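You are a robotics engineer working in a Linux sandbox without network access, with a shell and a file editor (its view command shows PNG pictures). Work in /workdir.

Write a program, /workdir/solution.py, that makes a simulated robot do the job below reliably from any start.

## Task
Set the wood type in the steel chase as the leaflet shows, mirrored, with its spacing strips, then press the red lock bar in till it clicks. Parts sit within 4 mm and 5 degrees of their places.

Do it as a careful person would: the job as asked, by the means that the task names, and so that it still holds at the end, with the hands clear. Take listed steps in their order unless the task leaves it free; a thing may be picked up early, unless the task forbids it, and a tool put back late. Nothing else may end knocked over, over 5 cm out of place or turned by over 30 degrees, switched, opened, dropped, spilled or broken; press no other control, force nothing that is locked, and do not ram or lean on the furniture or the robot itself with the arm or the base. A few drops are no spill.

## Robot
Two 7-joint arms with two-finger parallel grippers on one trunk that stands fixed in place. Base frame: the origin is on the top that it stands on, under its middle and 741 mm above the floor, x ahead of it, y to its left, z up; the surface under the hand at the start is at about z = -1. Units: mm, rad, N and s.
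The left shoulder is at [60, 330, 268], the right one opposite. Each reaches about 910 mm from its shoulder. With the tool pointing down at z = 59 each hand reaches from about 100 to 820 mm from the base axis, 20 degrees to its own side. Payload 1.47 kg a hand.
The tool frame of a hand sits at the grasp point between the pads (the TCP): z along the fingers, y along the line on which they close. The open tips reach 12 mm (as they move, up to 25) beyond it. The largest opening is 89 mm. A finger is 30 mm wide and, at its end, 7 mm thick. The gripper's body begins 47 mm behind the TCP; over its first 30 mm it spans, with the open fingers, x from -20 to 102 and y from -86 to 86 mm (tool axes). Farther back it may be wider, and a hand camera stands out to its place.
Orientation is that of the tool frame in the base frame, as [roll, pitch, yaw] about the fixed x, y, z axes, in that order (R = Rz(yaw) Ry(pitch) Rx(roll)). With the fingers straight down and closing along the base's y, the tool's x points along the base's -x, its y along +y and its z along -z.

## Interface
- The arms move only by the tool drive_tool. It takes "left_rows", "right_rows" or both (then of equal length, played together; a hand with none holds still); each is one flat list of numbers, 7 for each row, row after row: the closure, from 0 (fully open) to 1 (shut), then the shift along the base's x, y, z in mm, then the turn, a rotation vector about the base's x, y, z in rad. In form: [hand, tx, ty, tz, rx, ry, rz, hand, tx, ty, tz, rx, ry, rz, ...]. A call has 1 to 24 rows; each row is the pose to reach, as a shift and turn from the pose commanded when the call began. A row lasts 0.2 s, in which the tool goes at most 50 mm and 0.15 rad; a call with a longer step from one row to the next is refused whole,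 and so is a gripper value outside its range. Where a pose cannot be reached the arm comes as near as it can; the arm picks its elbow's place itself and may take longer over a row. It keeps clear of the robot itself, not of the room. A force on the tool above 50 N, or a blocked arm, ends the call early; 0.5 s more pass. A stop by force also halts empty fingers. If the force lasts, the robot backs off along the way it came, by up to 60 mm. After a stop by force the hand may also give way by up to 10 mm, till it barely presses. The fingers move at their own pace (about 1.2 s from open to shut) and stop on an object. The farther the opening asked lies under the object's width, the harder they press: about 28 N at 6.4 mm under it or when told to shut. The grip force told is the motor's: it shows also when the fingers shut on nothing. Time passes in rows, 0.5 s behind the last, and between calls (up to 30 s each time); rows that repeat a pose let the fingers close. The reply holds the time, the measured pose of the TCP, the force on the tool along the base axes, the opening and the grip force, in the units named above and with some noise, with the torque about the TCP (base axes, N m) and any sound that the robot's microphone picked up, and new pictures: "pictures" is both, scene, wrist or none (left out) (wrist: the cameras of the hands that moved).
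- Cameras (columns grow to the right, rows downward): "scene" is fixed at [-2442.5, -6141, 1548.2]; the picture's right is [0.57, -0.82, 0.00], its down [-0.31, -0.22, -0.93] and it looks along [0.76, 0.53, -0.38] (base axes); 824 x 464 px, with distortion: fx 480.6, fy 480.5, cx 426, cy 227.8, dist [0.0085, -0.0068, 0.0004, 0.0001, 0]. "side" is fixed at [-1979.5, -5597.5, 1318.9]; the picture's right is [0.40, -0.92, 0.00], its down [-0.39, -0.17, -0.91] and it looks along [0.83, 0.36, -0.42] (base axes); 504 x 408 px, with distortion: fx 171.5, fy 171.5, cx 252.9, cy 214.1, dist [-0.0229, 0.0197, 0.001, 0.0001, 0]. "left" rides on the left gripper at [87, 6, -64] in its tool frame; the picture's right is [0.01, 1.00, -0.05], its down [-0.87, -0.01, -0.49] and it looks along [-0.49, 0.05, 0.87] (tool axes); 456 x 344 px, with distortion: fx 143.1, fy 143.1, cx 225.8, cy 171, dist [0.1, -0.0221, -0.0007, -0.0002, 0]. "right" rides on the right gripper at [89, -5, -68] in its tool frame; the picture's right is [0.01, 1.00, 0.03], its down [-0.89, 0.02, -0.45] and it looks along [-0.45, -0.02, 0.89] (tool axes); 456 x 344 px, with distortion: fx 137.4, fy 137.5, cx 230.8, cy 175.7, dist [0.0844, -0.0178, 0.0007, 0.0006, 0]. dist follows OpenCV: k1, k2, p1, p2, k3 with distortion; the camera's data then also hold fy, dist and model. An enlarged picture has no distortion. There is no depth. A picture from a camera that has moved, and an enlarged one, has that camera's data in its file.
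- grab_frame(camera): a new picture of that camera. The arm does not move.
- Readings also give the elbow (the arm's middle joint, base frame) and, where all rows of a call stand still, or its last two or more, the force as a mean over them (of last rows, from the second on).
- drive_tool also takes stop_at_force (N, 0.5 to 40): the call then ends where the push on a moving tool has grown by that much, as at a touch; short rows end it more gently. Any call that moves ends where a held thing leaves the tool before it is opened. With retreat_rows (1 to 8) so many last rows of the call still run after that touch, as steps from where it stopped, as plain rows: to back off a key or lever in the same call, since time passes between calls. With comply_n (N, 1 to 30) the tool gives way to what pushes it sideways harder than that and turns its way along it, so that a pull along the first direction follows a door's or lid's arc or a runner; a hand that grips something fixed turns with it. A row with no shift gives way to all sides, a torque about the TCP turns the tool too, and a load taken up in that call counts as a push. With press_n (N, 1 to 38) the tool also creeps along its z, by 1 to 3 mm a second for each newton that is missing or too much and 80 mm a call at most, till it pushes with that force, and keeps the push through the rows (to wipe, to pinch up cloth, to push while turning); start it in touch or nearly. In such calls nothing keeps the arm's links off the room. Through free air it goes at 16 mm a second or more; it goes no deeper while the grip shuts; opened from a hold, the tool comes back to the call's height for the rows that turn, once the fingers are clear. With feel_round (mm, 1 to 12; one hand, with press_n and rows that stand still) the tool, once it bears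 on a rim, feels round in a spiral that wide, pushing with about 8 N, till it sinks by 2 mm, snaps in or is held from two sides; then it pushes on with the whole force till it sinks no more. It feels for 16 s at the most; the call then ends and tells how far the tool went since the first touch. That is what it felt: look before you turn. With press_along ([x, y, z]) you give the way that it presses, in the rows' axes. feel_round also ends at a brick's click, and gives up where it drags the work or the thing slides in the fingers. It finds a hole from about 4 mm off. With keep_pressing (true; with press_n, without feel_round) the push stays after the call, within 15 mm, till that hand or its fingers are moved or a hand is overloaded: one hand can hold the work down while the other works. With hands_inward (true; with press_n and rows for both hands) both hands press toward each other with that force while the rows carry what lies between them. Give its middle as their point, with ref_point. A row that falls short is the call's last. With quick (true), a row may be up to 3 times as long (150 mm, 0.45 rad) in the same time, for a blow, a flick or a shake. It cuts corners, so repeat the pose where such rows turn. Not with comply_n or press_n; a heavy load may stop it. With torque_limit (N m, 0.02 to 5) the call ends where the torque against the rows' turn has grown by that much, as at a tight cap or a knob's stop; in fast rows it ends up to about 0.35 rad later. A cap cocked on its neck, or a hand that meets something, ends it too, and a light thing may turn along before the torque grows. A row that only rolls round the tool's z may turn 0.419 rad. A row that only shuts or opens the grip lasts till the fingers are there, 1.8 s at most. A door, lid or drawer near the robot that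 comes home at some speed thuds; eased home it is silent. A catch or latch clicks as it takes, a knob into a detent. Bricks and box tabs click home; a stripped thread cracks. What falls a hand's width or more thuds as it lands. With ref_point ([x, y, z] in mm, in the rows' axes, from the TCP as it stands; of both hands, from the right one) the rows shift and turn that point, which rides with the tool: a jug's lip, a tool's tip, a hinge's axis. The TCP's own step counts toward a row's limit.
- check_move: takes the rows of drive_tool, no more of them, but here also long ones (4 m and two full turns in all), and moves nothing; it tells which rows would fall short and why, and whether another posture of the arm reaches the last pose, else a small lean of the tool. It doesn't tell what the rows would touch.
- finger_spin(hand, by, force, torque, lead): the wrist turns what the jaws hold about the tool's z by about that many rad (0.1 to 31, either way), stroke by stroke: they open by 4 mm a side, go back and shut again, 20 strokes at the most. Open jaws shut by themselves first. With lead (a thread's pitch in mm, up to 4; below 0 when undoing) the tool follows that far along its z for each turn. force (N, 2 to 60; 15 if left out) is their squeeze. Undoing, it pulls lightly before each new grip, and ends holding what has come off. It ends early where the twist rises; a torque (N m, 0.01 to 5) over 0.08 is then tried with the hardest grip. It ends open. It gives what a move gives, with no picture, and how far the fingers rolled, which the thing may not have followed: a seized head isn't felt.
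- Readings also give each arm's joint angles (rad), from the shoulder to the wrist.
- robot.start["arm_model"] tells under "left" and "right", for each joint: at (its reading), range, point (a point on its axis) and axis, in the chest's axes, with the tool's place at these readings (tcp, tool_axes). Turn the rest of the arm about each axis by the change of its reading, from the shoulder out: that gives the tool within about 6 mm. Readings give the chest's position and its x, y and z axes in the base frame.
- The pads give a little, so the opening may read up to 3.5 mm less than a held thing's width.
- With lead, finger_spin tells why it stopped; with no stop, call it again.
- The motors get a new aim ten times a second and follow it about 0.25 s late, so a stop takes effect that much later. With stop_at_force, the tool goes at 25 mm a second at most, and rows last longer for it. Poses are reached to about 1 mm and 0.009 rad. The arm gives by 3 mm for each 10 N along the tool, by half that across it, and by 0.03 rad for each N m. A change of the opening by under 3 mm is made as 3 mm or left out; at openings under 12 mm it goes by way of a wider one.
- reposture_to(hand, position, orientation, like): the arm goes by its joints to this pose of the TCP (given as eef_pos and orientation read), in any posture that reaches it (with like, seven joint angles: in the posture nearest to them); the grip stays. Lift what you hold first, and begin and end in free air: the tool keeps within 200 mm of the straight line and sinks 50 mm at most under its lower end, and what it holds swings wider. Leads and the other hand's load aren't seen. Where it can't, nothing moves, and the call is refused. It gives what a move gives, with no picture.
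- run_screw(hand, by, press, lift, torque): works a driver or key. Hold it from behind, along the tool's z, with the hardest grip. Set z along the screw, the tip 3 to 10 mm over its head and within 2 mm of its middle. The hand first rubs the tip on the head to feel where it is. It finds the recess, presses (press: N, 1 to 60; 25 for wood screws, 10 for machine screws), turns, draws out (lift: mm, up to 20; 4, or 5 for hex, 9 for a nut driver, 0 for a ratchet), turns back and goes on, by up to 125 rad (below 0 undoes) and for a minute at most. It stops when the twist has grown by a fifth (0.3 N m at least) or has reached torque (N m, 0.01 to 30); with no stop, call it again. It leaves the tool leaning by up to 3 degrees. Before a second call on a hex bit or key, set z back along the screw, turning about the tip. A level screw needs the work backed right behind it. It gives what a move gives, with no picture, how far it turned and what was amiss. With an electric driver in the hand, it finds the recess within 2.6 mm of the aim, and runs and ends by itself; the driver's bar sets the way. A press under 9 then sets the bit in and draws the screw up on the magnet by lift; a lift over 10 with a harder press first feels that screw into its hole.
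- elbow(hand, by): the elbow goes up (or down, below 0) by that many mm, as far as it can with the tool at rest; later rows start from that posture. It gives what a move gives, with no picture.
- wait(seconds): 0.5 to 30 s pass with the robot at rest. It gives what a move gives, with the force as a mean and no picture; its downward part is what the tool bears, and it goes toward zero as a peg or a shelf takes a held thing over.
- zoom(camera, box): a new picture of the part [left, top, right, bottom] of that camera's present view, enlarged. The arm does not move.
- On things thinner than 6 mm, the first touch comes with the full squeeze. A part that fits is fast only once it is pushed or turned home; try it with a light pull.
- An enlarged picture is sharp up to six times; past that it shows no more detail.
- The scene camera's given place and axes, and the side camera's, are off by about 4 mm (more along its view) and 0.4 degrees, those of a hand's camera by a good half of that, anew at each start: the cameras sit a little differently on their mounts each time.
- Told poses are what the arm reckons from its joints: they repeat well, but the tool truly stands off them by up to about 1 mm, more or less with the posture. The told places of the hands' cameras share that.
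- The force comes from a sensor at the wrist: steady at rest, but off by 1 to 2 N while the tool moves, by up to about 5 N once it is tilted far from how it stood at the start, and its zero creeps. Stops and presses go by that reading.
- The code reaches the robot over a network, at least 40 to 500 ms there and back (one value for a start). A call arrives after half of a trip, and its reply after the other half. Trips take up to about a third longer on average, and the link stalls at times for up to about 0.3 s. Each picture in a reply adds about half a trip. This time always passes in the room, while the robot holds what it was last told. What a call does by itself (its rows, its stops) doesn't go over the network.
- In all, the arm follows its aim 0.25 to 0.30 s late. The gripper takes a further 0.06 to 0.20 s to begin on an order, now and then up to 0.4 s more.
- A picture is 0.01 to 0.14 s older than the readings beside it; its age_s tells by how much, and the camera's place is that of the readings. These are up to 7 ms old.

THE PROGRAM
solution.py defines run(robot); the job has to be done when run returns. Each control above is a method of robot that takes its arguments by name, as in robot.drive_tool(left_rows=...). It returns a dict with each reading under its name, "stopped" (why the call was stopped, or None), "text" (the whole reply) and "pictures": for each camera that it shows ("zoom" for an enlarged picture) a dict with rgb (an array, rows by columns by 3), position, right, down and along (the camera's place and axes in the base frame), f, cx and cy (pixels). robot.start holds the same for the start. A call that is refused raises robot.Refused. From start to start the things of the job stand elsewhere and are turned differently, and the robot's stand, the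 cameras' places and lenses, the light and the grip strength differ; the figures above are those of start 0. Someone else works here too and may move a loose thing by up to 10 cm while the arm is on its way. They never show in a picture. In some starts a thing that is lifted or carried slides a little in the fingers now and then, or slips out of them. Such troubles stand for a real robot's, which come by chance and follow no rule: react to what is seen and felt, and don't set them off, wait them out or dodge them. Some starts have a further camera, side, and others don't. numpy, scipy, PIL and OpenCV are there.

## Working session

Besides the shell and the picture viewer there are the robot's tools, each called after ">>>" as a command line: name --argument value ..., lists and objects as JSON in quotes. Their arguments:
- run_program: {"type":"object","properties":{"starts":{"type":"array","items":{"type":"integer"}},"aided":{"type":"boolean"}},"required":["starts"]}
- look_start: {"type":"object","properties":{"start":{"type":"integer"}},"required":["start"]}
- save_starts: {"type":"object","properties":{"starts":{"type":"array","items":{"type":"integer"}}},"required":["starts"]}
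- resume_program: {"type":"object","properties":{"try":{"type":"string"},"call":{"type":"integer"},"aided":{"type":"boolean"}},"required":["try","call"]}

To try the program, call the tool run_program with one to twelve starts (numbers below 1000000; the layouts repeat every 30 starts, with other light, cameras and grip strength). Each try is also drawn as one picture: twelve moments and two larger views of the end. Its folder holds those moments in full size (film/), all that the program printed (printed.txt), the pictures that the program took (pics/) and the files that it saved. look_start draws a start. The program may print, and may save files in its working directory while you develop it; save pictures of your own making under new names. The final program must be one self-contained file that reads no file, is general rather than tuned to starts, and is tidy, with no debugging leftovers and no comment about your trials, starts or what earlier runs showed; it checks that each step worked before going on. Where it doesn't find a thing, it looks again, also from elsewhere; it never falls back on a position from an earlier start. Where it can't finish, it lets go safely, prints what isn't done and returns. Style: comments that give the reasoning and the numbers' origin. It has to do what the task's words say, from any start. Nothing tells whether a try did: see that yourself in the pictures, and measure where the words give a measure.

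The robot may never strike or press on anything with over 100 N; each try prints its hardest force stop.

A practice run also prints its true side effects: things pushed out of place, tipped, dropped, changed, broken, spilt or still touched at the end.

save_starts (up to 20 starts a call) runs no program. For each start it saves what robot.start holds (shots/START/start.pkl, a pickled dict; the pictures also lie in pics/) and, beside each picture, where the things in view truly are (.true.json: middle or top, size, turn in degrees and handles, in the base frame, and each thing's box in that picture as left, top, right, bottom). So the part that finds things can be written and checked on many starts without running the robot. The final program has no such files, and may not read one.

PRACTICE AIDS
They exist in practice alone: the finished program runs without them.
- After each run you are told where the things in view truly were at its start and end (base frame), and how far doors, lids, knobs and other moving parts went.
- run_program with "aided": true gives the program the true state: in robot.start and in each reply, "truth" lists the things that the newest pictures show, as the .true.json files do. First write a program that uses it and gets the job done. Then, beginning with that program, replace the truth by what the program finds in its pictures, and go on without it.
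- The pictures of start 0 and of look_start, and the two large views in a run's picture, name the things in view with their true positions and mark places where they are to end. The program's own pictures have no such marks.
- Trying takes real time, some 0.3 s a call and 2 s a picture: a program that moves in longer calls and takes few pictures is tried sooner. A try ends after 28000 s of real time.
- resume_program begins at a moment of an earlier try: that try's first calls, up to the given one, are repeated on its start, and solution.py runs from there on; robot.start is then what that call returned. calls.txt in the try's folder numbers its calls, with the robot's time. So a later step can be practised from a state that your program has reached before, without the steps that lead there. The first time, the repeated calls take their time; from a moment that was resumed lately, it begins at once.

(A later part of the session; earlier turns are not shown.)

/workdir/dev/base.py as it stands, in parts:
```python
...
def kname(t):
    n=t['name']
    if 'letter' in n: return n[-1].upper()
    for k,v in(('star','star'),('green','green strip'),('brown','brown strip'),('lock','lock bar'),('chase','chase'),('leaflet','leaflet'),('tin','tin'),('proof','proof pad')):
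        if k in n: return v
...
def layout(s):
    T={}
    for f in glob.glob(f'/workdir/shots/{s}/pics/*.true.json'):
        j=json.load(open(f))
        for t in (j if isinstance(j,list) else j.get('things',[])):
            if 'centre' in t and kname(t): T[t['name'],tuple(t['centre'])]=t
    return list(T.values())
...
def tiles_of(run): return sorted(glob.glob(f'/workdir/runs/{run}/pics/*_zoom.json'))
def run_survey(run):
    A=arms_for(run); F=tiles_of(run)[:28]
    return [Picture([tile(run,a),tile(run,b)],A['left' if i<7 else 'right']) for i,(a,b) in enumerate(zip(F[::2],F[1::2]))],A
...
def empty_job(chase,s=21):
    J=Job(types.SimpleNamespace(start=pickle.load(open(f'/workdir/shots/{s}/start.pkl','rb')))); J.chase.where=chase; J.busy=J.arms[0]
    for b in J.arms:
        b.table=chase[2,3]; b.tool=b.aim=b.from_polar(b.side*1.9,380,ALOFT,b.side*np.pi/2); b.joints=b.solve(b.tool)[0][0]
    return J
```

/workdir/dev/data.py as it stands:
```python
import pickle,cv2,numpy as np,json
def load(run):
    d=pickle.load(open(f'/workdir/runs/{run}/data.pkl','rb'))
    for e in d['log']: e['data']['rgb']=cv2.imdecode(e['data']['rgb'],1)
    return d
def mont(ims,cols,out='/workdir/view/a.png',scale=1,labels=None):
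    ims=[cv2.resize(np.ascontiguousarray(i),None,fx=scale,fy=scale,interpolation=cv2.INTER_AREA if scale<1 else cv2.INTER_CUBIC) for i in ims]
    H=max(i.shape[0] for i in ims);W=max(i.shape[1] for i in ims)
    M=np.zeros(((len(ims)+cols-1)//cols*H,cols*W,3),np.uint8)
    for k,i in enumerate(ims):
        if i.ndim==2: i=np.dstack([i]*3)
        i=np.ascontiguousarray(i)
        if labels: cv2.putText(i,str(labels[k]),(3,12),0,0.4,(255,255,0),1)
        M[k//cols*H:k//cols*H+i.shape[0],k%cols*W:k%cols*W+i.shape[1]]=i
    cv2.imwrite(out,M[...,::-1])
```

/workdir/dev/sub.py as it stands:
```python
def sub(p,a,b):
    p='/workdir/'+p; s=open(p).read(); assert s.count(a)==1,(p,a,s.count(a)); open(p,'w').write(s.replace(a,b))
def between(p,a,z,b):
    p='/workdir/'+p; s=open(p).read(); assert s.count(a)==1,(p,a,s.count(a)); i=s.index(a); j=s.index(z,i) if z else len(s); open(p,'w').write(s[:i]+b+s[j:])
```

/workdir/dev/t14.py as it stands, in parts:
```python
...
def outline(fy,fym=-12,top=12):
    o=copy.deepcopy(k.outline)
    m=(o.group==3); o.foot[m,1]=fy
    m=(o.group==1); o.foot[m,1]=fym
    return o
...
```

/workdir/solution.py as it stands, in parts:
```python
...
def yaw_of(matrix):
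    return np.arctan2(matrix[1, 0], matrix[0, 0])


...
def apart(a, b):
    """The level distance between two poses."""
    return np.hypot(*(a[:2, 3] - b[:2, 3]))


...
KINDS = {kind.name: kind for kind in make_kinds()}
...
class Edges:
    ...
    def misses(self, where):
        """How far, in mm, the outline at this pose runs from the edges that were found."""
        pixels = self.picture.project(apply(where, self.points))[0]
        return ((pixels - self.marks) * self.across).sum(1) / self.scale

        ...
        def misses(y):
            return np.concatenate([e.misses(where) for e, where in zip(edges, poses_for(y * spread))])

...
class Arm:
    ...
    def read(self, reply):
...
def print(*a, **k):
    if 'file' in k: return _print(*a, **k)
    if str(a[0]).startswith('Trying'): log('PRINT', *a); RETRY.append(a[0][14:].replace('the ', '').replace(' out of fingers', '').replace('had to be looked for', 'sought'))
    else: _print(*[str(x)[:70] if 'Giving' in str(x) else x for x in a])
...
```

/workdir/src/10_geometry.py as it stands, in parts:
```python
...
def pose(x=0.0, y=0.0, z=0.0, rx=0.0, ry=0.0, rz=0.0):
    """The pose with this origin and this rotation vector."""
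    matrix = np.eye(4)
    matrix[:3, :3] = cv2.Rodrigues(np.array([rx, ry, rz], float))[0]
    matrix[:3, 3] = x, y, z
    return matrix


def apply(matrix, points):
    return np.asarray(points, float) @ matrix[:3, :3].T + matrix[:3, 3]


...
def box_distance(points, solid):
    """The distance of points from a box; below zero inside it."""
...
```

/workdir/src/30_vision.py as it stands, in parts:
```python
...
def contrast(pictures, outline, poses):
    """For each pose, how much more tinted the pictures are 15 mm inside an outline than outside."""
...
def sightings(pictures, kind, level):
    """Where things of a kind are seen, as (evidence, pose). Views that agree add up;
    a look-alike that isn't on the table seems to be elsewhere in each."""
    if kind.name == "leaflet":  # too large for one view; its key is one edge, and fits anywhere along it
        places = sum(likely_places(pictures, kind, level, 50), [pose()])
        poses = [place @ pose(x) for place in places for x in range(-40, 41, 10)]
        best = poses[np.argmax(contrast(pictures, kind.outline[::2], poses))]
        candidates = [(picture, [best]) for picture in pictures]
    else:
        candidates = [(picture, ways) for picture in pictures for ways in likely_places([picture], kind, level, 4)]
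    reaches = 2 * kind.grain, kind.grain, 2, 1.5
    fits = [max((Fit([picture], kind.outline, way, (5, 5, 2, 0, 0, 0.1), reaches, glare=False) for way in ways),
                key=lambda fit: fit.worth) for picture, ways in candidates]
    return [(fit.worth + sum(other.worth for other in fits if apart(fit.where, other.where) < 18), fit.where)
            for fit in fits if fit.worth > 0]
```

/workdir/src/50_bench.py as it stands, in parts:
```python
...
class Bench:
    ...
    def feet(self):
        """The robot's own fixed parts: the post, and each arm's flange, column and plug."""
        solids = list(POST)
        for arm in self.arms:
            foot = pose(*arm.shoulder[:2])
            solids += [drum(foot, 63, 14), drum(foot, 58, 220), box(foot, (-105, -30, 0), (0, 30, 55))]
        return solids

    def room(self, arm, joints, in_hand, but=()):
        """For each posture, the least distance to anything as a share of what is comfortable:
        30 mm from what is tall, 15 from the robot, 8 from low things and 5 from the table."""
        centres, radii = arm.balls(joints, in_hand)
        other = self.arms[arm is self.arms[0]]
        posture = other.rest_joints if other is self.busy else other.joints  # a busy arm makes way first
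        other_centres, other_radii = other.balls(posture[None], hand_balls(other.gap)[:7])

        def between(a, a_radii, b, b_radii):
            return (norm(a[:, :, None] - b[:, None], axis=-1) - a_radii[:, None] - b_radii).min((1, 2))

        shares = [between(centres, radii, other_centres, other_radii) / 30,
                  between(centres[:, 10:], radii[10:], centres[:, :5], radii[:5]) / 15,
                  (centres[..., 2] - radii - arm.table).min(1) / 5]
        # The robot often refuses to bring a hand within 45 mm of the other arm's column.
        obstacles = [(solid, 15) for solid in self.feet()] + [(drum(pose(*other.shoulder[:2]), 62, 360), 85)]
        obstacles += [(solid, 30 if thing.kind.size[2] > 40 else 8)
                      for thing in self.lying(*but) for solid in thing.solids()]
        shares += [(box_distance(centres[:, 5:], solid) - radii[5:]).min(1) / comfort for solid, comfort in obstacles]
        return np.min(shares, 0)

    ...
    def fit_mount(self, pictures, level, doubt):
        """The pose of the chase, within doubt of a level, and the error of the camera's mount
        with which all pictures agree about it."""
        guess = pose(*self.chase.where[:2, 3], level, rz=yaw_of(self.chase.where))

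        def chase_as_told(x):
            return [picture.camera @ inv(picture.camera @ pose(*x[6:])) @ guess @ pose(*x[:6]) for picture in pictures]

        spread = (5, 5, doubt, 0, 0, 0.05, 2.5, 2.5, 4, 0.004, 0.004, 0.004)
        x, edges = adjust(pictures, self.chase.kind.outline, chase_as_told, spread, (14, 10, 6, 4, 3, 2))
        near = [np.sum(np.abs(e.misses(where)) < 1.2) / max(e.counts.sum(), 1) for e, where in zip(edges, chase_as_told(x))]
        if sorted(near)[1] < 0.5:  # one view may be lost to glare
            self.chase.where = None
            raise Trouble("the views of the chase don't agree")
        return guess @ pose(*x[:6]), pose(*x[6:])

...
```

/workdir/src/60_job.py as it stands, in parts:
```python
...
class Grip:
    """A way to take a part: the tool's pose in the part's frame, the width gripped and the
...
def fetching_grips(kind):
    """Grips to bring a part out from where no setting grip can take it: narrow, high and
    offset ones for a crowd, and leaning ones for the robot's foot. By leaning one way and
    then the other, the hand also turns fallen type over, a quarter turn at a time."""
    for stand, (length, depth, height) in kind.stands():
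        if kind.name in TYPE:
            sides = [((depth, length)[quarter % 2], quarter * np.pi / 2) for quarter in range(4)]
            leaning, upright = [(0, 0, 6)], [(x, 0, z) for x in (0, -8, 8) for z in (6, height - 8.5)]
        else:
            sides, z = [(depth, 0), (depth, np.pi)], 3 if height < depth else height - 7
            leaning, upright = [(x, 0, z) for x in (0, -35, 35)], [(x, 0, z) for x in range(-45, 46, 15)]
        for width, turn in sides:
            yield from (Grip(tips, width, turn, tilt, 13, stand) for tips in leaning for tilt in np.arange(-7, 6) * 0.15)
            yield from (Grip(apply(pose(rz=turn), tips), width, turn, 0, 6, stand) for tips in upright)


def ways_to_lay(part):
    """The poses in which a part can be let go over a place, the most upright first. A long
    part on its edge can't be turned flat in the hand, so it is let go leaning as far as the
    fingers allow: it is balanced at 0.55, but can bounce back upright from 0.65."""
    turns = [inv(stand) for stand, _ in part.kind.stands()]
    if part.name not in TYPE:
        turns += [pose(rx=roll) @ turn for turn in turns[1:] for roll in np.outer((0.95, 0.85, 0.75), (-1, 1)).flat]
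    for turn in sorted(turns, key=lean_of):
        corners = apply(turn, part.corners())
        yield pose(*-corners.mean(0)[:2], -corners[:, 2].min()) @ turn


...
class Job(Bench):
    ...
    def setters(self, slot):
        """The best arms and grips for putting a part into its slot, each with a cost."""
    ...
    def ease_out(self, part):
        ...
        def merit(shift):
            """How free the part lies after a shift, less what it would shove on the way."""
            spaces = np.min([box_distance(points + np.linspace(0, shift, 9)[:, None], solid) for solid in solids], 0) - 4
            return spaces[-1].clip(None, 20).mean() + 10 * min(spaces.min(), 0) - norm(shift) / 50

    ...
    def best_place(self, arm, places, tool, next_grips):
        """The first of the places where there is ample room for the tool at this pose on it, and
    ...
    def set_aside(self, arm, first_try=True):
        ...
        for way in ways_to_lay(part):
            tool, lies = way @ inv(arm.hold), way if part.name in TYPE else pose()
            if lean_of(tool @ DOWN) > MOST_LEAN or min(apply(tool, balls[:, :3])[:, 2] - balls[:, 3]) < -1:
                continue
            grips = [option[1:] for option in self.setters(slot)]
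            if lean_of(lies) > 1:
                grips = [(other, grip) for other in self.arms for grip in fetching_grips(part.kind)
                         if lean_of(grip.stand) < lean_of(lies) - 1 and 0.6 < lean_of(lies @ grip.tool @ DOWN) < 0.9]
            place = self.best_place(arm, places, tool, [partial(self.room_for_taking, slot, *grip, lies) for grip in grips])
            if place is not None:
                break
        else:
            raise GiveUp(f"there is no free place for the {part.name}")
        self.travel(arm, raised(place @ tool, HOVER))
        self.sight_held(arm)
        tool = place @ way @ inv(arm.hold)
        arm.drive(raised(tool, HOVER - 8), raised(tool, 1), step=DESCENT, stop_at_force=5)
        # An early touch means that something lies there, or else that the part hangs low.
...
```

```bash
cd /workdir/dev && cat > /tmp/e.py <<'E'
from sub import *
sub('src/30_vision.py','''        best = poses[np.argmax(contrast(pictures, kind.outline[::2], poses))]
        candidates = [(picture, [best]) for picture in pictures]
''','''        contrasts, candidates = contrast(pictures, kind.outline[::2], poses), []
        for _ in range(3):
            best = poses[contrasts.argmax()]
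            contrasts[[apart(best, other) < 70 for other in poses]] = -np.inf
            candidates += [(picture, [best]) for picture in pictures]
''')
E
PYTHONPATH=. python /tmp/e.py
cat > t55.py <<'E'
from base import *
import time
runs=sorted(r.split('/')[-1] for r in glob.glob('/workdir/runs/02*_*')+glob.glob('/workdir/runs/03*_*'))
seen={}
for r in runs:
    if len(tiles_of(r))>=28 and glob.glob(f'/workdir/runs/{r}/start.pkl'): seen[r.split('start')[1]]=r
runs=sorted(seen.values())[::-1]
i,n=map(int,sys.argv[1].split('/'))
for run in runs[i::n]:
    pics,A=run_survey(run); kind=KINDS['leaflet']; t=time.time()
    S=sightings(pics,kind,0); e,w=max(S,key=lambda s:s[0])
    print(run[9:],f'{w[0,3]:.0f},{yaw_of(w):.1f}={e:.1f}/{max([x for x,p in S if apart(p,w)>50],default=0):.1f}',flush=True,end='; ')
E
python t55.py 0/2 > /tmp/a.txt 2>&1 & python t55.py 1/2 > /tmp/b.txt 2>&1; wait; cat /tmp/a.txt /tmp/b.txt; cd ..; dev/build.sh; awk 'length>120{print FILENAME": "FNR": "length}' src/*.py; python -m pyflakes solution.py 2>&1 | head; cat dev/build.sh
```

```text
52 646,-1.4=1.6/0.0; 48 661,-1.7=1.4/0.0; 46 599,-1.7=1.9/0.2; 44 570,-1.6=2.1/0.1; 42 608,-1.5=1.9/0.0; 40 569,-1.5=2.2/0.0; 36 659,-1.8=1.7/0.0; 30 615,-1.5=1.8/0.0; 37 649,-1.7=1.7/0.4; 33 637,-1.7=1.8/0.0; 26 655,-1.5=1.7/0.0; 29 626,-1.5=1.7/0.2; 27 620,-1.5=1.9/0.0; 24 657,-1.5=1.6/0.4; 0 608,-1.5=1.7/0.0; 23 611,-1.5=1.5/0.2; 18 662,-1.7=1.7/0.0; 16 604,-1.7=1.7/0.0; 9 651,-1.6=1.7/0.0; 11 606,-1.6=1.5/0.0; 49 548,-1.7=2.0/0.0; 47 623,-1.7=1.8/0.0; 45 647,-1.6=1.5/0.0; 43 649,-1.6=1.8/0.2; 41 602,-1.6=1.8/0.0; 38 544,-1.4=1.8/0.0; 32 577,-1.3=1.6/0.0; 39 647,-1.7=1.7/0.4; 35 659,-1.5=1.6/0.0; 31 570,-1.8=2.0/0.1; 22 498,-1.5=2.2/0.0; 28 658,-1.7=1.9/0.2; 25 579,-1.7=1.6/0.0; 15 505,-0.8=1.5/0.2; 34 614,-1.5=1.6/0.0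; 19 547,-1.7=2.0/0.0; 17 620,-1.7=2.0/0.0; 12 616,-1.5=1.7/0.0; 13 630,-1.5=1.9/0.0; 10 566,-1.5=1.9/0.4; 1877 solution.py
src/50_bench.py: 407: 124
src/60_job.py: 50: 121
src/60_job.py: 128: 121
src/60_job.py: 241: 124
python3.13: No module named pyflakes
#!/bin/bash
# build.sh [extra files...] : concatenates src/*.py and extras into solution.py
cd /workdir && cat src/*.py "$@" > solution.py && python -m py_compile solution.py && rm -rf __pycache__ && wc -l solution.py
```

```bash
cd /workdir/dev && cat > /tmp/e.py <<'E'
from sub import *
sub('src/50_bench.py','''        near = [np.sum(np.abs(e.misses(where)) < 1.2) / max(e.counts.sum(), 1) for e, where in zip(edges, chase_as_told(x))]
''','''        near = [np.sum(np.abs(e.misses(where)) < 1.2) / max(e.counts.sum(), 1)
                for e, where in zip(edges, chase_as_told(x))]
''')
sub('src/50_bench.py','''        # The robot often refuses to bring a hand within 45 mm of the other arm's column.
''','''        # The robot's own guard keeps a hand well away from the other arm's column.
''')
sub('src/60_job.py','''            yield from (Grip(tips, width, turn, tilt, 13, stand) for tips in leaning for tilt in np.arange(-7, 6) * 0.15)
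''','''            yield from (Grip(tips, width, turn, 0.15 * step, 13, stand) for tips in leaning for step in range(-7, 6))
''')
sub('src/60_job.py','''            spaces = np.min([box_distance(points + np.linspace(0, shift, 9)[:, None], solid) for solid in solids], 0) - 4
''','''            swept = points + np.linspace(0, shift, 9)[:, None]
            spaces = np.min([box_distance(swept, solid) for solid in solids], 0) - 4
''')
sub('src/60_job.py','''            place = self.best_place(arm, places, tool, [partial(self.room_for_taking, slot, *grip, lies) for grip in grips])
''','''            next_grips = [partial(self.room_for_taking, slot, *grip, lies) for grip in grips]
            place = self.best_place(arm, places, tool, next_grips)
''')
sub('src/60_job.py','''fingers allow: it is balanced at 0.55, but can bounce back upright from 0.65."""''','''fingers allow: well past its balance at atan(12 / 20) = 0.54, so that it can't bounce back."""''')
p='/workdir/src/10_geometry.py'; s=open(p).read().rstrip('\n')+'\n\n'; open(p,'w').write(s)
E
PYTHONPATH=. python /tmp/e.py; cd ..; dev/build.sh; grep -n -B4 "^# -----" solution.py | grep -v "^[0-9]*[:-]#" | head -50; for f in src/*.py; do echo $f $(head -c 3 $f | xxd -p) $(tail -c 3 $f | xxd -p); done
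```

```text
1880 solution.py
28-class GiveUp(Exception):
29-    """The job cannot be finished."""
30-
31-
--
118-    return result
119-
120-
121-
--
343-            yield Slot(name, left + width / 2, top - 41, free=(name != row[-1], True))
344-            left += width
345-    yield Slot("lock bar", 10, -61)
346-
--
654-                key=lambda fit: fit.worth) for picture, ways in candidates]
655-    return [(fit.worth + sum(other.worth for other in fits if apart(fit.where, other.where) < 18), fit.where)
656-            for fit in fits if fit.worth > 0]
657-
--
907-        return Picture([self.zoom(seen.min(0), seen.max(0))], self)
908-
909-
910-
--
1352-            if other is arm or not other.calibrated:
1353-                other.table = table
1354-
1355-
src/00_header.py
src/10_geometry.py
src/20_things.py
src/30_vision.py
src/40_arm.py
src/50_bench.py
src/60_job.pybash: xxd: command not found
bash: xxd: command not found
bash: xxd: command not found
bash: xxd: command not found
bash: xxd: command not found
bash: xxd: command not found
bash: xxd: command not found
bash: xxd: command not found
bash: xxd: command not found
bash: xxd: command not found
bash: xxd: command not found
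bash: xxd: command not found
bash: xxd: command not found
bash: xxd: command not found
```

>>> save_starts --starts '[82,112,142,75,105,135,68,98,64,94,74,104,79,109,70,100,61,62,63,65]'

```text
shots/82: start.pkl, pics/000_scene.true.json, pics/000_right.true.json, pics/000_left.true.json, pics/000_side.true.json
shots/112: start.pkl, pics/000_scene.true.json, pics/000_right.true.json, pics/000_left.true.json, pics/000_side.true.json
shots/142: start.pkl, pics/000_scene.true.json, pics/000_right.true.json, pics/000_left.true.json, pics/000_side.true.json
shots/75: start.pkl, pics/000_scene.true.json, pics/000_right.true.json, pics/000_left.true.json, pics/000_side.true.json
shots/105: start.pkl, pics/000_scene.true.json, pics/000_right.true.json, pics/000_left.true.json, pics/000_side.true.json
shots/135: start.pkl, pics/000_scene.true.json, pics/000_right.true.json, pics/000_left.true.json, pics/000_side.true.json
shots/68: start.pkl, pics/000_scene.true.json, pics/000_right.true.json, pics/000_left.true.json, pics/000_side.true.json
shots/98: start.pkl, pics/000_scene.true.json, pics/000_right.true.json, pics/000_left.true.json, pics/000_side.true.json
shots/64: start.pkl, pics/000_scene.true.json, pics/000_right.true.json, pics/000_left.true.json, pics/000_side.true.json
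start 94: the simulator could not run this start; take another
shots/74: start.pkl, pics/000_scene.true.json, pics/000_right.true.json, pics/000_left.true.json, pics/000_side.true.json
shots/104: start.pkl, pics/000_scene.true.json, pics/000_right.true.json, pics/000_left.true.json, pics/000_side.true.json
shots/79: start.pkl, pics/000_scene.true.json, pics/000_right.true.json, pics/000_left.true.json, pics/000_side.true.json
shots/109: start.pkl, pics/000_scene.true.json, pics/000_right.true.json, pics/000_left.true.json, pics/000_side.true.json
shots/70: start.pkl, pics/000_scene.true.json, pics/000_right.true.json, pics/000_left.true.json, pics/000_side.true.json
shots/100: start.pkl, pics/000_scene.true.json, pics/000_right.true.json, pics/000_left.true.json, pics/000_side.true.json
shots/61: start.pkl, pics/000_scene.true.json, pics/000_right.true.json, pics/000_left.true.json, pics/000_side.true.json
shots/62: start.pkl, pics/000_scene.true.json, pics/000_right.true.json, pics/000_left.true.json, pics/000_side.true.json
shots/63: start.pkl, pics/000_scene.true.json, pics/000_right.true.json, pics/000_left.true.json, pics/000_side.true.json
shots/65: start.pkl, pics/000_scene.true.json, pics/000_right.true.json, pics/000_left.true.json, pics/000_side.true.json
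```

```bash
cd /workdir && python - <<'E'
import glob
for i,f in enumerate(sorted(glob.glob('src/*.py'))):
    s=open(f).read().strip('\n')
    open(f,'w').write(('' if i==0 else '\n' if i==1 else '\n\n')+s+'\n')
E
dev/build.sh; cd dev; cat > t56.py <<'E'
from base import *
S=sorted(int(p.split('/')[-1]) for p in glob.glob('/workdir/shots/*') if p.split('/')[-1].isdigit())
rows={}
for s in S:
    T=layout(s); c=[t for t in T if kname(t)=='chase']
    if c: rows.setdefault(s%30,[]).append(f"{s}:({c[0]['centre'][0]:.0f},{c[0]['centre'][1]:.0f},{c[0]['yaw']:.0f})")
for k in sorted(rows): print(*rows[k])
E
python t56.py
```

```text
1880 solution.py
0:(280,-153,-176)
1:(258,-138,-16) 61:(258,-138,-16)
2:(288,72,-92) 62:(269,271,-92)
3:(241,-45,171) 63:(223,209,171)
34:(235,-128,-178) 64:(245,-228,-178)
5:(273,139,86) 65:(273,139,86)
6:(231,79,-92)
7:(308,168,-104)
8:(321,85,-84) 68:(321,85,-84) 98:(321,85,-84)
9:(297,137,-94)
10:(278,149,-93) 70:(278,149,-93) 100:(278,149,-93)
11:(288,23,-96)
12:(274,-132,-70)
13:(298,235,-84)
14:(181,37,-1) 74:(181,37,-1) 104:(236,134,-1)
15:(337,-155,-47) 75:(337,-155,-47) 105:(329,-49,-92) 135:(337,-155,-47)
16:(282,-99,-107)
17:(309,5,168)
18:(352,122,-92)
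19:(238,-144,-102) 79:(238,-144,-102) 109:(326,95,-102)
20:(262,230,19)
21:(238,219,-170)
22:(231,-188,-83) 82:(373,-119,-83) 112:(373,-119,-83) 142:(373,-119,-83)
23:(350,-210,6)
24:(353,-135,-95)
25:(351,-194,79)
26:(336,-127,-94)
27:(372,75,88)
28:(331,104,-102)
29:(352,-53,-13)
```

```bash
cd /workdir/dev && cat > t57.py <<'E'
from base import *
rng=np.random.default_rng(int(sys.argv[1])); n=0
while n<int(sys.argv[2]):
    c=pose(rng.uniform(150,330),rng.uniform(-320,320),0,rz=rng.uniform(-np.pi,np.pi))
    J=empty_job(c)
    pts=apply(c,[(x,y,8) for x in np.linspace(-106,106,9) for y in np.linspace(-91,91,9)])
    if min(box_distance(pts,s).min() for s in J.feet())<5: continue
    n+=1; bad=[s.name for s in J.slots if not J.setters(s)]
    print(c[:2,3].round(),round(np.degrees(yaw_of(c))),'gap',round(min(box_distance(pts,s).min() for s in J.feet())),*(['BAD']+bad if bad else []),flush=True)
E
(python t57.py 1 150 > /tmp/a.txt 2>&1 &); (python t57.py 2 150 > /tmp/b.txt 2>&1 &); cd ..; dev/build.sh dev/spy.py
```

```text
1983 solution.py
```

>>> run_program --starts '[62,63,64,104,109,50,51,53]' --aided true

```text
start 62: the program ran to its end; ended at 1100 s after 517 calls; force stops 0; side effects: none; picture: runs/033_start62/film.png
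truly, at the start (base frame, mm): steel chase middle [269.0, 271.0, 6.0], turned -92.0 degrees; green spacing strip middle [489.0, -42.0, 4.0], turned -23.0 degrees; brown spacing strip middle [340.0, 687.0, 4.0], turned -3.0 degrees; brown spacing strip middle [336.0, 441.0, 4.0], turned -1.0 degrees; wood letter c middle [82.0, 446.0, 9.0], turned 172.0 degrees; wood letter u middle [84.0, 117.0, 9.0], turned 111.0 degrees; wood letter r middle [495.0, -192.0, 9.0], turned 96.0 degrees; wood letter r middle [337.0, 41.0, 9.0], turned 108.0 degrees; wood letter y middle [342.0, 513.0, 9.0], turned 77.0 degrees; wood letter w middle [147.0, 503.0, 9.0], turned 9.0 degrees; wood letter e middle [282.0, -54.0, 9.0], turned -90.0 degrees; wood letter e middle [430.0, 91.0, 9.0], turned 18.0 degrees; wood letter k middle [228.0, 523.0, 9.0], turned 73.0 degrees; star block middle [121.0, 687.0, 9.0], turned -168.0 degrees; lock bar middle [338.0, -178.0, 8.0], turned 58.0 degrees; wood letter t middle [385.0, -40.0, 9.0], turned -105.0 degrees
truly, at the end (base frame, mm): steel chase middle [269.0, 271.0, 6.0], turned -92.0 degrees; green spacing strip middle [271.0, 351.0, 8.0], turned 88.0 degrees; brown spacing strip middle [271.0, 260.0, 8.0], turned 88.0 degrees; brown spacing strip middle [333.0, 258.0, 8.0], turned 88.0 degrees; wood letter c middle [300.0, 194.0, 13.0], turned -92.0 degrees; wood letter u middle [301.0, 225.0, 13.0], turned -92.0 degrees; wood letter r middle [302.0, 256.0, 13.0], turned -92.0 degrees; wood letter r middle [303.0, 288.0, 13.0], turned -92.0 degrees; wood letter y middle [304.0, 322.0, 13.0], turned -92.0 degrees; wood letter w middle [238.0, 206.0, 13.0], turned -92.0 degrees; wood letter e middle [239.0, 240.0, 13.0], turned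 -92.0 degrees; wood letter e middle [240.0, 264.0, 13.0], turned -92.0 degrees; wood letter k middle [241.0, 293.0, 13.0], turned -92.0 degrees; star block middle [242.0, 326.0, 13.0], turned -92.0 degrees; lock bar middle [206.0, 263.0, 12.0], turned -92.0 degrees
The forme is set, and the lock bar has clicked.
R:
set 14 real 1429 cpu 55

start 63: the program ran to its end; ended at 1130 s after 605 calls; force stops 0; side effects: none; picture: runs/033_start63/film.png
truly, at the start (base frame, mm): steel chase middle [223.0, 209.0, 7.0], turned 171.0 degrees; green spacing strip middle [251.0, 681.0, 5.0], turned 130.0 degrees; brown spacing strip middle [520.0, 522.0, 5.0], turned -99.0 degrees; brown spacing strip middle [375.0, 9.0, 5.0], turned -86.0 degrees; wood letter c middle [412.0, 568.0, 11.0], turned -31.0 degrees; wood letter u middle [116.0, 90.0, 11.0], turned 157.0 degrees; wood letter r middle [260.0, 492.0, 11.0], turned 20.0 degrees; wood letter r middle [400.0, 483.0, 11.0], turned 37.0 degrees; wood letter y middle [386.0, 325.0, 11.0], turned -91.0 degrees; wood letter w middle [445.0, 112.0, 11.0], turned -36.0 degrees; wood letter e middle [294.0, -262.0, 11.0], turned 50.0 degrees; wood letter e middle [247.0, -126.0, 11.0], turned 15.0 degrees; wood letter k middle [147.0, 419.0, 11.0], turned -140.0 degrees; star block middle [268.0, 427.0, 11.0], turned -120.0 degrees; lock bar middle [62.0, -209.0, 9.0], turned 173.0 degrees; leaflet middle [620.0, 95.0, 132.0], turned -99.0 degrees
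truly, at the end (base frame, mm): steel chase middle [223.0, 209.0, 7.0], turned 171.0 degrees; green spacing strip middle [302.0, 196.0, 9.0], turned 171.0 degrees; brown spacing strip middle [214.0, 208.0, 9.0], turned -9.0 degrees; brown spacing strip middle [203.0, 147.0, 9.0], turned -9.0 degrees; wood letter c middle [145.0, 187.0, 15.0], turned 171.0 degrees; wood letter u middle [173.0, 183.0, 15.0], turned 171.0 degrees; wood letter r middle [236.0, 173.0, 15.0], turned 171.0 degrees; wood letter r middle [204.0, 178.0, 15.0], turned 171.0 degrees; wood letter y middle [269.0, 168.0, 15.0], turned 171.0 degrees; wood letter w middle [162.0, 248.0, 15.0], turned 171.0 degrees; wood letter e middle [196.0, 242.0, 15.0], turned 171.0 degrees; wood letter e middle [220.0, 238.0, 15.0], turned 171.0 degrees; wood letter k middle [249.0, 234.0, 15.0], turned 171.0 degrees; star block middle [281.0, 229.0, 15.0], turned 171.0 degrees; lock bar middle [223.0, 272.0, 14.0], turned 171.0 degrees
The forme is set, and the lock bar has clicked.
R: right arm has no clear way.x2 lock bar sought. right arm fell short of a pose.x2
set 14 real 1476 cpu 63

start 64: the program ran to its end; ended at 1054 s after 565 calls; force stops 0; side effects: none; picture: runs/033_start64/film.png
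truly, at the start (base frame, mm): steel chase middle [245.0, -228.0, 5.0], turned -178.0 degrees; green spacing strip middle [436.0, -367.0, 3.0], turned -85.0 degrees; brown spacing strip middle [231.0, 275.0, 3.0], turned -19.0 degrees; brown spacing strip middle [462.0, 74.0, 3.0], turned 20.0 degrees; wood letter c middle [144.0, 138.0, 8.0], turned -73.0 degrees; wood letter u middle [426.0, -676.0, 8.0], turned 106.0 degrees; wood letter r middle [329.0, 95.0, 8.0], turned -92.0 degrees; wood letter r middle [307.0, -538.0, 8.0], turned 60.0 degrees; wood letter y middle [414.0, -21.0, 8.0], turned -89.0 degrees; wood letter w middle [161.0, 76.0, 8.0], turned 3.0 degrees; wood letter e middle [222.0, -528.0, 8.0], turned 113.0 degrees; wood letter e middle [233.0, -62.0, 8.0], turned 38.0 degrees; wood letter k middle [419.0, -159.0, 8.0], turned -103.0 degrees; star block middle [174.0, -75.0, 8.0], turned -108.0 degrees; lock bar middle [538.0, -610.0, 7.0], turned 85.0 degrees; leaflet middle [625.0, -180.0, 129.0], turned -87.0 degrees
truly, at the end (base frame, mm): steel chase middle [245.0, -228.0, 5.0], turned -178.0 degrees; green spacing strip middle [325.0, -226.0, 7.0], turned 2.0 degrees; brown spacing strip middle [236.0, -231.0, 7.0], turned 2.0 degrees; brown spacing strip middle [237.0, -293.0, 7.0], turned -178.0 degrees; wood letter c middle [171.0, -264.0, 12.0], turned -178.0 degrees; wood letter u middle [201.0, -263.0, 12.0], turned -178.0 degrees; wood letter r middle [232.0, -262.0, 12.0], turned -178.0 degrees; wood letter r middle [264.0, -261.0, 12.0], turned -178.0 degrees; wood letter y middle [298.0, -260.0, 12.0], turned -178.0 degrees; wood letter w middle [178.0, -201.0, 12.0], turned -178.0 degrees; wood letter e middle [212.0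, -200.0, 12.0], turned -178.0 degrees; wood letter e middle [236.0, -200.0, 12.0], turned -178.0 degrees; wood letter k middle [265.0, -199.0, 12.0], turned -178.0 degrees; star block middle [298.0, -198.0, 12.0], turned -178.0 degrees; lock bar middle [233.0, -166.0, 11.0], turned -179.0 degrees
The forme is set, and the lock bar has clicked.
R: left arm fell short of a pose. fingers missed brown strip. brown strip sought.
set 14 real 1414 cpu 62

start 104: the program ran to its end; ended at 751 s after 445 calls; force stops 0; side effects: none; picture: runs/033_start104/film.png
truly, at the start (base frame, mm): steel chase middle [236.0, 134.0, 8.0], turned -1.0 degrees; green spacing strip middle [444.0, 232.0, 6.0], turned -38.0 degrees; brown spacing strip middle [322.0, 478.0, 6.0], turned -28.0 degrees; brown spacing strip middle [351.0, -227.0, 6.0], turned 179.0 degrees; wood letter c middle [483.0, -253.0, 11.0], turned 69.0 degrees; wood letter u middle [456.0, 123.0, 11.0], turned 91.0 degrees; wood letter r middle [476.0, 517.0, 11.0], turned -87.0 degrees; wood letter r middle [294.0, 270.0, 11.0], turned -25.0 degrees; wood letter y middle [187.0, 321.0, 11.0], turned -112.0 degrees; wood letter w middle [420.0, 384.0, 11.0], turned -178.0 degrees; wood letter e middle [316.0, 373.0, 11.0], turned 103.0 degrees; wood letter k middle [361.0, 673.0, 11.0], turned 97.0 degrees; star block middle [366.0, -39.0, 11.0], turned 120.0 degrees; lock bar middle [469.0, -109.0, 10.0], turned 1.0 degrees; leaflet middle [629.0, 194.0, 132.0], turned -89.0 degrees; wood letter a middle [294.0, -58.0, 11.0], turned -71.0 degrees
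truly, at the end (base frame, mm): steel chase middle [236.0, 134.0, 8.0], turned -1.0 degrees; green spacing strip middle [157.0, 136.0, 10.0], turned -1.0 degrees; brown spacing strip middle [248.0, 199.0, 10.0], turned 179.0 degrees; brown spacing strip middle [246.0, 137.0, 10.0], turned 179.0 degrees; wood letter c middle [313.0, 166.0, 15.0], turned -1.0 degrees; wood letter u middle [283.0, 167.0, 15.0], turned -1.0 degrees; wood letter r middle [252.0, 168.0, 15.0], turned -1.0 degrees; wood letter r middle [220.0, 168.0, 15.0], turned -1.0 degrees; wood letter y middle [186.0, 169.0, 15.0], turned -1.0 degrees; wood letter w middle [302.0, 104.0, 15.0], turned -1.0 degrees; wood letter e middle [244.0, 106.0, 15.0], turned -1.0 degrees; wood letter e middle [268.0, 105.0, 15.0], turned -1.0 degrees; wood letter k middle [215.0, 106.0, 15.0], turned -1.0 degrees; star block middle [182.0, 107.0, 15.0], turned -1.0 degrees; lock bar middle [245.0, 71.0, 14.0], turned -1.0 degrees
The forme is set, and the lock bar has clicked.
R: E sought.
set 14 real 1054 cpu 49

start 109: the program ran to its end; ended at 870 s after 417 calls; force stops 0; side effects: none; picture: runs/033_start109/film.png
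truly, at the start (base frame, mm): steel chase middle [326.0, 95.0, 6.0], turned -102.0 degrees; green spacing strip middle [491.0, 586.0, 4.0], turned 116.0 degrees; brown spacing strip middle [446.0, 472.0, 4.0], turned 151.0 degrees; brown spacing strip middle [455.0, -177.0, 4.0], turned 155.0 degrees; wood letter c middle [375.0, -80.0, 10.0], turned -54.0 degrees; wood letter u middle [360.0, 616.0, 10.0], turned -41.0 degrees; wood letter r middle [544.0, 396.0, 10.0], turned -37.0 degrees; wood letter r middle [151.0, -182.0, 10.0], turned -119.0 degrees; wood letter y middle [319.0, -263.0, 10.0], turned -172.0 degrees; wood letter w middle [440.0, 383.0, 10.0], turned -136.0 degrees; wood letter e middle [88.0, 103.0, 10.0], turned 171.0 degrees; wood letter e middle [408.0, 261.0, 10.0], turned -71.0 degrees; wood letter k middle [369.0, 369.0, 10.0], turned -102.0 degrees; star block middle [216.0, 269.0, 10.0], turned -102.0 degrees; lock bar middle [379.0, -399.0, 9.0], turned -92.0 degrees; leaflet middle [636.0, 106.0, 131.0], turned -98.0 degrees
truly, at the end (base frame, mm): steel chase middle [326.0, 96.0, 6.0], turned -102.0 degrees; green spacing strip middle [343.0, 174.0, 8.0], turned -102.0 degrees; brown spacing strip middle [327.0, 85.0, 8.0], turned -102.0 degrees; brown spacing strip middle [388.0, 72.0, 8.0], turned 78.0 degrees; wood letter c middle [343.0, 14.0, 14.0], turned -102.0 degrees; wood letter u middle [350.0, 44.0, 14.0], turned -102.0 degrees; wood letter r middle [356.0, 74.0, 14.0], turned -102.0 degrees; wood letter r middle [363.0, 106.0, 14.0], turned -102.0 degrees; wood letter y middle [370.0, 139.0, 14.0], turned -102.0 degrees; wood letter w middle [285.0, 37.0, 14.0], turned -103.0 degrees; wood letter e middle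 [292.0, 70.0, 14.0], turned -102.0 degrees; wood letter e middle [297.0, 94.0, 14.0], turned -102.0 degrees; wood letter k middle [303.0, 122.0, 14.0], turned -102.0 degrees; star block middle [310.0, 154.0, 14.0], turned -102.0 degrees; lock bar middle [263.0, 99.0, 13.0], turned -102.0 degrees
The forme is set, and the lock bar has clicked.
R: right arm has no clear way.
set 14 real 1189 cpu 45

start 50: the program ran to its end; ended at 882 s after 409 calls; force stops 0; side effects: none; picture: runs/033_start50/film.png
truly, at the start (base frame, mm): steel chase middle [360.0, -158.0, 1.0], turned 19.0 degrees; green spacing strip middle [81.0, 156.0, -1.0], turned 35.0 degrees; brown spacing strip middle [342.0, 361.0, -1.0], turned -128.0 degrees; brown spacing strip middle [536.0, -367.0, -1.0], turned 131.0 degrees; wood letter c middle [197.0, 36.0, 5.0], turned 102.0 degrees; wood letter u middle [379.0, 7.0, 5.0], turned 66.0 degrees; wood letter r middle [235.0, 179.0, 5.0], turned -112.0 degrees; wood letter r middle [184.0, -308.0, 5.0], turned -172.0 degrees; wood letter y middle [278.0, -386.0, 5.0], turned -159.0 degrees; wood letter w middle [406.0, -311.0, 5.0], turned -69.0 degrees; wood letter e middle [385.0, 121.0, 5.0], turned 90.0 degrees; wood letter e middle [330.0, -493.0, 5.0], turned 115.0 degrees; wood letter k middle [502.0, 168.0, 5.0], turned -117.0 degrees; star block middle [321.0, 105.0, 5.0], turned 101.0 degrees; lock bar middle [511.0, -558.0, 4.0], turned -69.0 degrees; wood letter a middle [340.0, -324.0, 5.0], turned -66.0 degrees
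truly, at the end (base frame, mm): steel chase middle [360.0, -158.0, 1.0], turned 19.0 degrees; green spacing strip middle [285.0, -184.0, 3.0], turned 19.0 degrees; brown spacing strip middle [369.0, -152.0, 3.0], turned -161.0 degrees; brown spacing strip middle [348.0, -93.0, 3.0], turned -161.0 degrees; wood letter c middle [420.0, -101.0, 9.0], turned 19.0 degrees; wood letter u middle [392.0, -111.0, 9.0], turned 19.0 degrees; wood letter r middle [363.0, -121.0, 9.0], turned 19.0 degrees; wood letter r middle [333.0, -132.0, 9.0], turned 19.0 degrees; wood letter y middle [300.0, -143.0, 9.0], turned 19.0 degrees; wood letter w middle [433.0, -162.0, 9.0], turned 19.0 degrees; wood letter e middle [377.0, -182.0, 9.0], turned 19.0 degrees; wood letter e middle [400.0, -174.0, 9.0], turned 19.0 degrees; wood letter k middle [350.0, -191.0, 9.0], turned 19.0 degrees; star block middle [319.0, -202.0, 9.0], turned -161.0 degrees; lock bar middle [391.0, -213.0, 8.0], turned 19.0 degrees
The forme is set, and the lock bar has clicked.
R:
set 14 real 1171 cpu 46

start 51: the program ran to its end; ended at 1011 s after 587 calls; force stops 0; side effects: none; picture: runs/033_start51/film.png
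truly, at the start (base frame, mm): steel chase middle [238.0, 219.0, 0.0], turned -170.0 degrees; green spacing strip middle [84.0, 490.0, -2.0], turned 22.0 degrees; brown spacing strip middle [236.0, -125.0, -2.0], turned -1.0 degrees; brown spacing strip middle [210.0, 669.0, -2.0], turned 45.0 degrees; wood letter c middle [184.0, 419.0, 3.0], turned -137.0 degrees; wood letter u middle [370.0, 86.0, 3.0], turned 31.0 degrees; wood letter r middle [-19.0, 737.0, 3.0], turned 180.0 degrees; wood letter r middle [310.0, 381.0, 3.0], turned -32.0 degrees; wood letter y middle [49.0, 658.0, 3.0], turned 57.0 degrees; wood letter w middle [510.0, -197.0, 3.0], turned -64.0 degrees; wood letter e middle [444.0, 2.0, 3.0], turned -154.0 degrees; wood letter e middle [72.0, 147.0, 3.0], turned 153.0 degrees; wood letter k middle [354.0, 501.0, 3.0], turned 23.0 degrees; star block middle [240.0, 477.0, 3.0], turned 119.0 degrees; lock bar middle [361.0, -161.0, 2.0], turned 31.0 degrees; wood letter t middle [330.0, 32.0, 3.0], turned -127.0 degrees
truly, at the end (base frame, mm): steel chase middle [238.0, 219.0, 0.0], turned -170.0 degrees; green spacing strip middle [317.0, 232.0, 2.0], turned -170.0 degrees; brown spacing strip middle [239.0, 153.0, 2.0], turned -170.0 degrees; brown spacing strip middle [229.0, 215.0, 2.0], turned 10.0 degrees; wood letter c middle [170.0, 173.0, 7.0], turned -170.0 degrees; wood letter u middle [199.0, 178.0, 7.0], turned -170.0 degrees; wood letter r middle [229.0, 183.0, 7.0], turned -170.0 degrees; wood letter r middle [261.0, 189.0, 7.0], turned -170.0 degrees; wood letter y middle [295.0, 194.0, 7.0], turned -170.0 degrees; wood letter w middle [168.0, 236.0, 7.0], turned -170.0 degrees; wood letter e middle [201.0, 241.0,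 7.0], turned -170.0 degrees; wood letter e middle [225.0, 245.0, 7.0], turned -170.0 degrees; wood letter k middle [254.0, 250.0, 7.0], turned -170.0 degrees; star block middle [286.0, 256.0, 7.0], turned -170.0 degrees; lock bar middle [218.0, 279.0, 6.0], turned -170.0 degrees
The forme is set, and the lock bar has clicked.
R: right arm has no clear way.x4
set 14 real 1388 cpu 64

start 53: the program ran to its end; ended at 770 s after 430 calls; force stops 0; side effects: none; picture: runs/033_start53/film.png
truly, at the start (base frame, mm): steel chase middle [350.0, -210.0, 7.0], turned 6.0 degrees; green spacing strip middle [423.0, 162.0, 5.0], turned 124.0 degrees; brown spacing strip middle [252.0, 24.0, 5.0], turned -69.0 degrees; brown spacing strip middle [162.0, -499.0, 5.0], turned -77.0 degrees; wood letter c middle [629.0, -471.0, 11.0], turned -11.0 degrees; wood letter u middle [298.0, 47.0, 11.0], turned -71.0 degrees; wood letter r middle [102.0, 168.0, 11.0], turned -41.0 degrees; wood letter y middle [414.0, -527.0, 11.0], turned -133.0 degrees; wood letter w middle [438.0, -11.0, 11.0], turned 6.0 degrees; wood letter e middle [419.0, -354.0, 11.0], turned 96.0 degrees; wood letter e middle [459.0, -458.0, 11.0], turned -63.0 degrees; star block middle [372.0, 4.0, 11.0], turned 86.0 degrees; lock bar middle [330.0, -695.0, 10.0], turned 172.0 degrees; leaflet middle [613.0, -189.0, 132.0], turned -85.0 degrees; red poster ink tin middle [672.0, 206.0, 29.0], turned -114.0 degrees; wood letter t middle [379.0, -453.0, 11.0], turned -69.0 degrees
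truly, at the end (base frame, mm): steel chase middle [350.0, -210.0, 7.0], turned 6.0 degrees; green spacing strip middle [271.0, -218.0, 9.0], turned -174.0 degrees; brown spacing strip middle [353.0, -145.0, 9.0], turned -174.0 degrees; brown spacing strip middle [360.0, -206.0, 9.0], turned -174.0 degrees; wood letter c middle [422.0, -169.0, 15.0], turned 6.0 degrees; wood letter u middle [392.0, -172.0, 15.0], turned 6.0 degrees; wood letter r middle [329.0, -178.0, 15.0], turned 6.0 degrees; wood letter r middle [361.0, -175.0, 15.0], turned 6.0 degrees; wood letter y middle [296.0, -182.0, 15.0], turned 6.0 degrees; wood letter w middle [419.0, -232.0, 15.0], turned 6.0 degrees; wood letter e middle [361.0, -237.0, 15.0], turned 6.0 degrees; wood letter e middle [385.0, -235.0, 15.0], turned 6.0 degrees; wood letter k middle [333.0, -240.0, 15.0], turned 6.0 degrees; star block middle [300.0, -244.0, 15.0], turned 6.0 degrees; lock bar middle [367.0, -271.0, 14.0], turned 6.0 degrees
The forme is set, and the lock bar has clicked.
R: fingers met something on way down to brown strip.x2
set 14 real 1108 cpu 48
```

```bash
cd /workdir; n=$(grep -m1 "met something" runs/033_start53/log.txt | sed 's/^\[ *\([0-9]*\).*/\1/'); W=190 dev/lg 033_start53 $((n-6)) $((n+18)) | head -40; cat /tmp/a.txt /tmp/b.txt | wc -l; cat /tmp/a.txt /tmp/b.txt | grep BAD | cut -c1-100 | head -40
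```

```text
[119 211] sight l green strip [270.11 -216.78 2.66] [0. 0. 1672.] score 0.95 weak 0.84 seen 0.70 err [-0.89 1.22 -0.34] -0.2deg tilt 0 MISFIT [-0.7 1.58 -0.45 0.12 0.04]
[119 211] pick brown strip
[119 211] grip left tilt 0.0 width 20 gap 33 [0 0 3]
[122 216] . drive l 2 [252. 19.8 69.2] F [0. -0.3 -0.2] gap 32.8 
[123 216] sight l brown strip [251.93 24.51 -0.43] [-0. 0. 1940.] score 1.00 weak 1.00 seen 0.93 err [-0.07 0.52 0.57] 0.1deg tilt 0 
[124 221] . drive l 19 [252.4 24.1 37.6] F [0. -0.5 0.3] gap 32.8 stopped in row 17: the force
[125 222] . drive l 4 [251.5 24.9 69.5] F [0.1 -0.4 -0.2] gap 32.8 
[125 222] TROUBLE pick the fingers met something on the way down to the brown strip
[125 222] PRINT Trying again: the fingers met something on the way down to the brown strip.
[125 222] pick brown strip
[125 222] grip left tilt 0.0 width 20 gap 33 [0 0 3]
[127 224] sight l brown strip [251.84 25.09 -0.79] [-1. 1. 1939.] score 1.00 weak 1.00 seen 0.93 err [-0.16 1.1 0.21] 0.1deg tilt 0 
[128 228] . drive l 19 [251.7 24.7 37. ] F [0.1 -0.3 0.2] gap 32.8 stopped in row 17: the force
[129 230] . drive l 4 [252. 26. 69.5] F [-0.2 -0.4 -0.1] gap 32.8 
[129 230] TROUBLE pick the fingers met something on the way down to the brown strip
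[129 230] PRINT Trying again: the fingers met something on the way down to the brown strip.
[129 230] pick brown strip
[129 230] grip right tilt 0.0 width 20 gap 33 [0 0 3]
[129 230] park left
[136 246] . drive r 2 [251.8 25.2 69.2] F [0.3 -0.3 -0.1] gap 32.8 
[137 246] sight r brown strip [252.08 24.28 -0.71] [1. -0. 1936.] score 1.00 weak 1.00 seen 0.93 err [0.08 0.28 0.29] -0.1deg tilt 0 
[138 251] . drive r 19 [252.1 24. 27. ] F [0.4 -0.2 -0.1] gap 32.8 
[139 253] . drive r 2 [252.1 24.1 27.2] F [0.4 -0.3 0. ] gap 20.0 
[140 253] held brown strip tips [-0.17 0.07 2.72] axis [-3.6 0.01] yaw 2 score 0.98 weak 0.94 seen 0.50 err [0.11 0.23 0.49] -0.4deg tilt 0
[141 255] . drive r 5 [252.7 23.7 69.4] F [0.2 -0.1 -0.8] gap 20.0 
[141 255] set_in right brown strip
[143 257] sight r chase [350.41 -209.96 -0.28] [-0. -1. 97.] score 0.87 weak 0.47 seen 0.69 err [0.4 0.04 0.72] -0.4deg tilt 0 
300
[159.  14.] -87 gap 12 BAD lock bar
[ 196. -215.] 143 gap 21 BAD C
```

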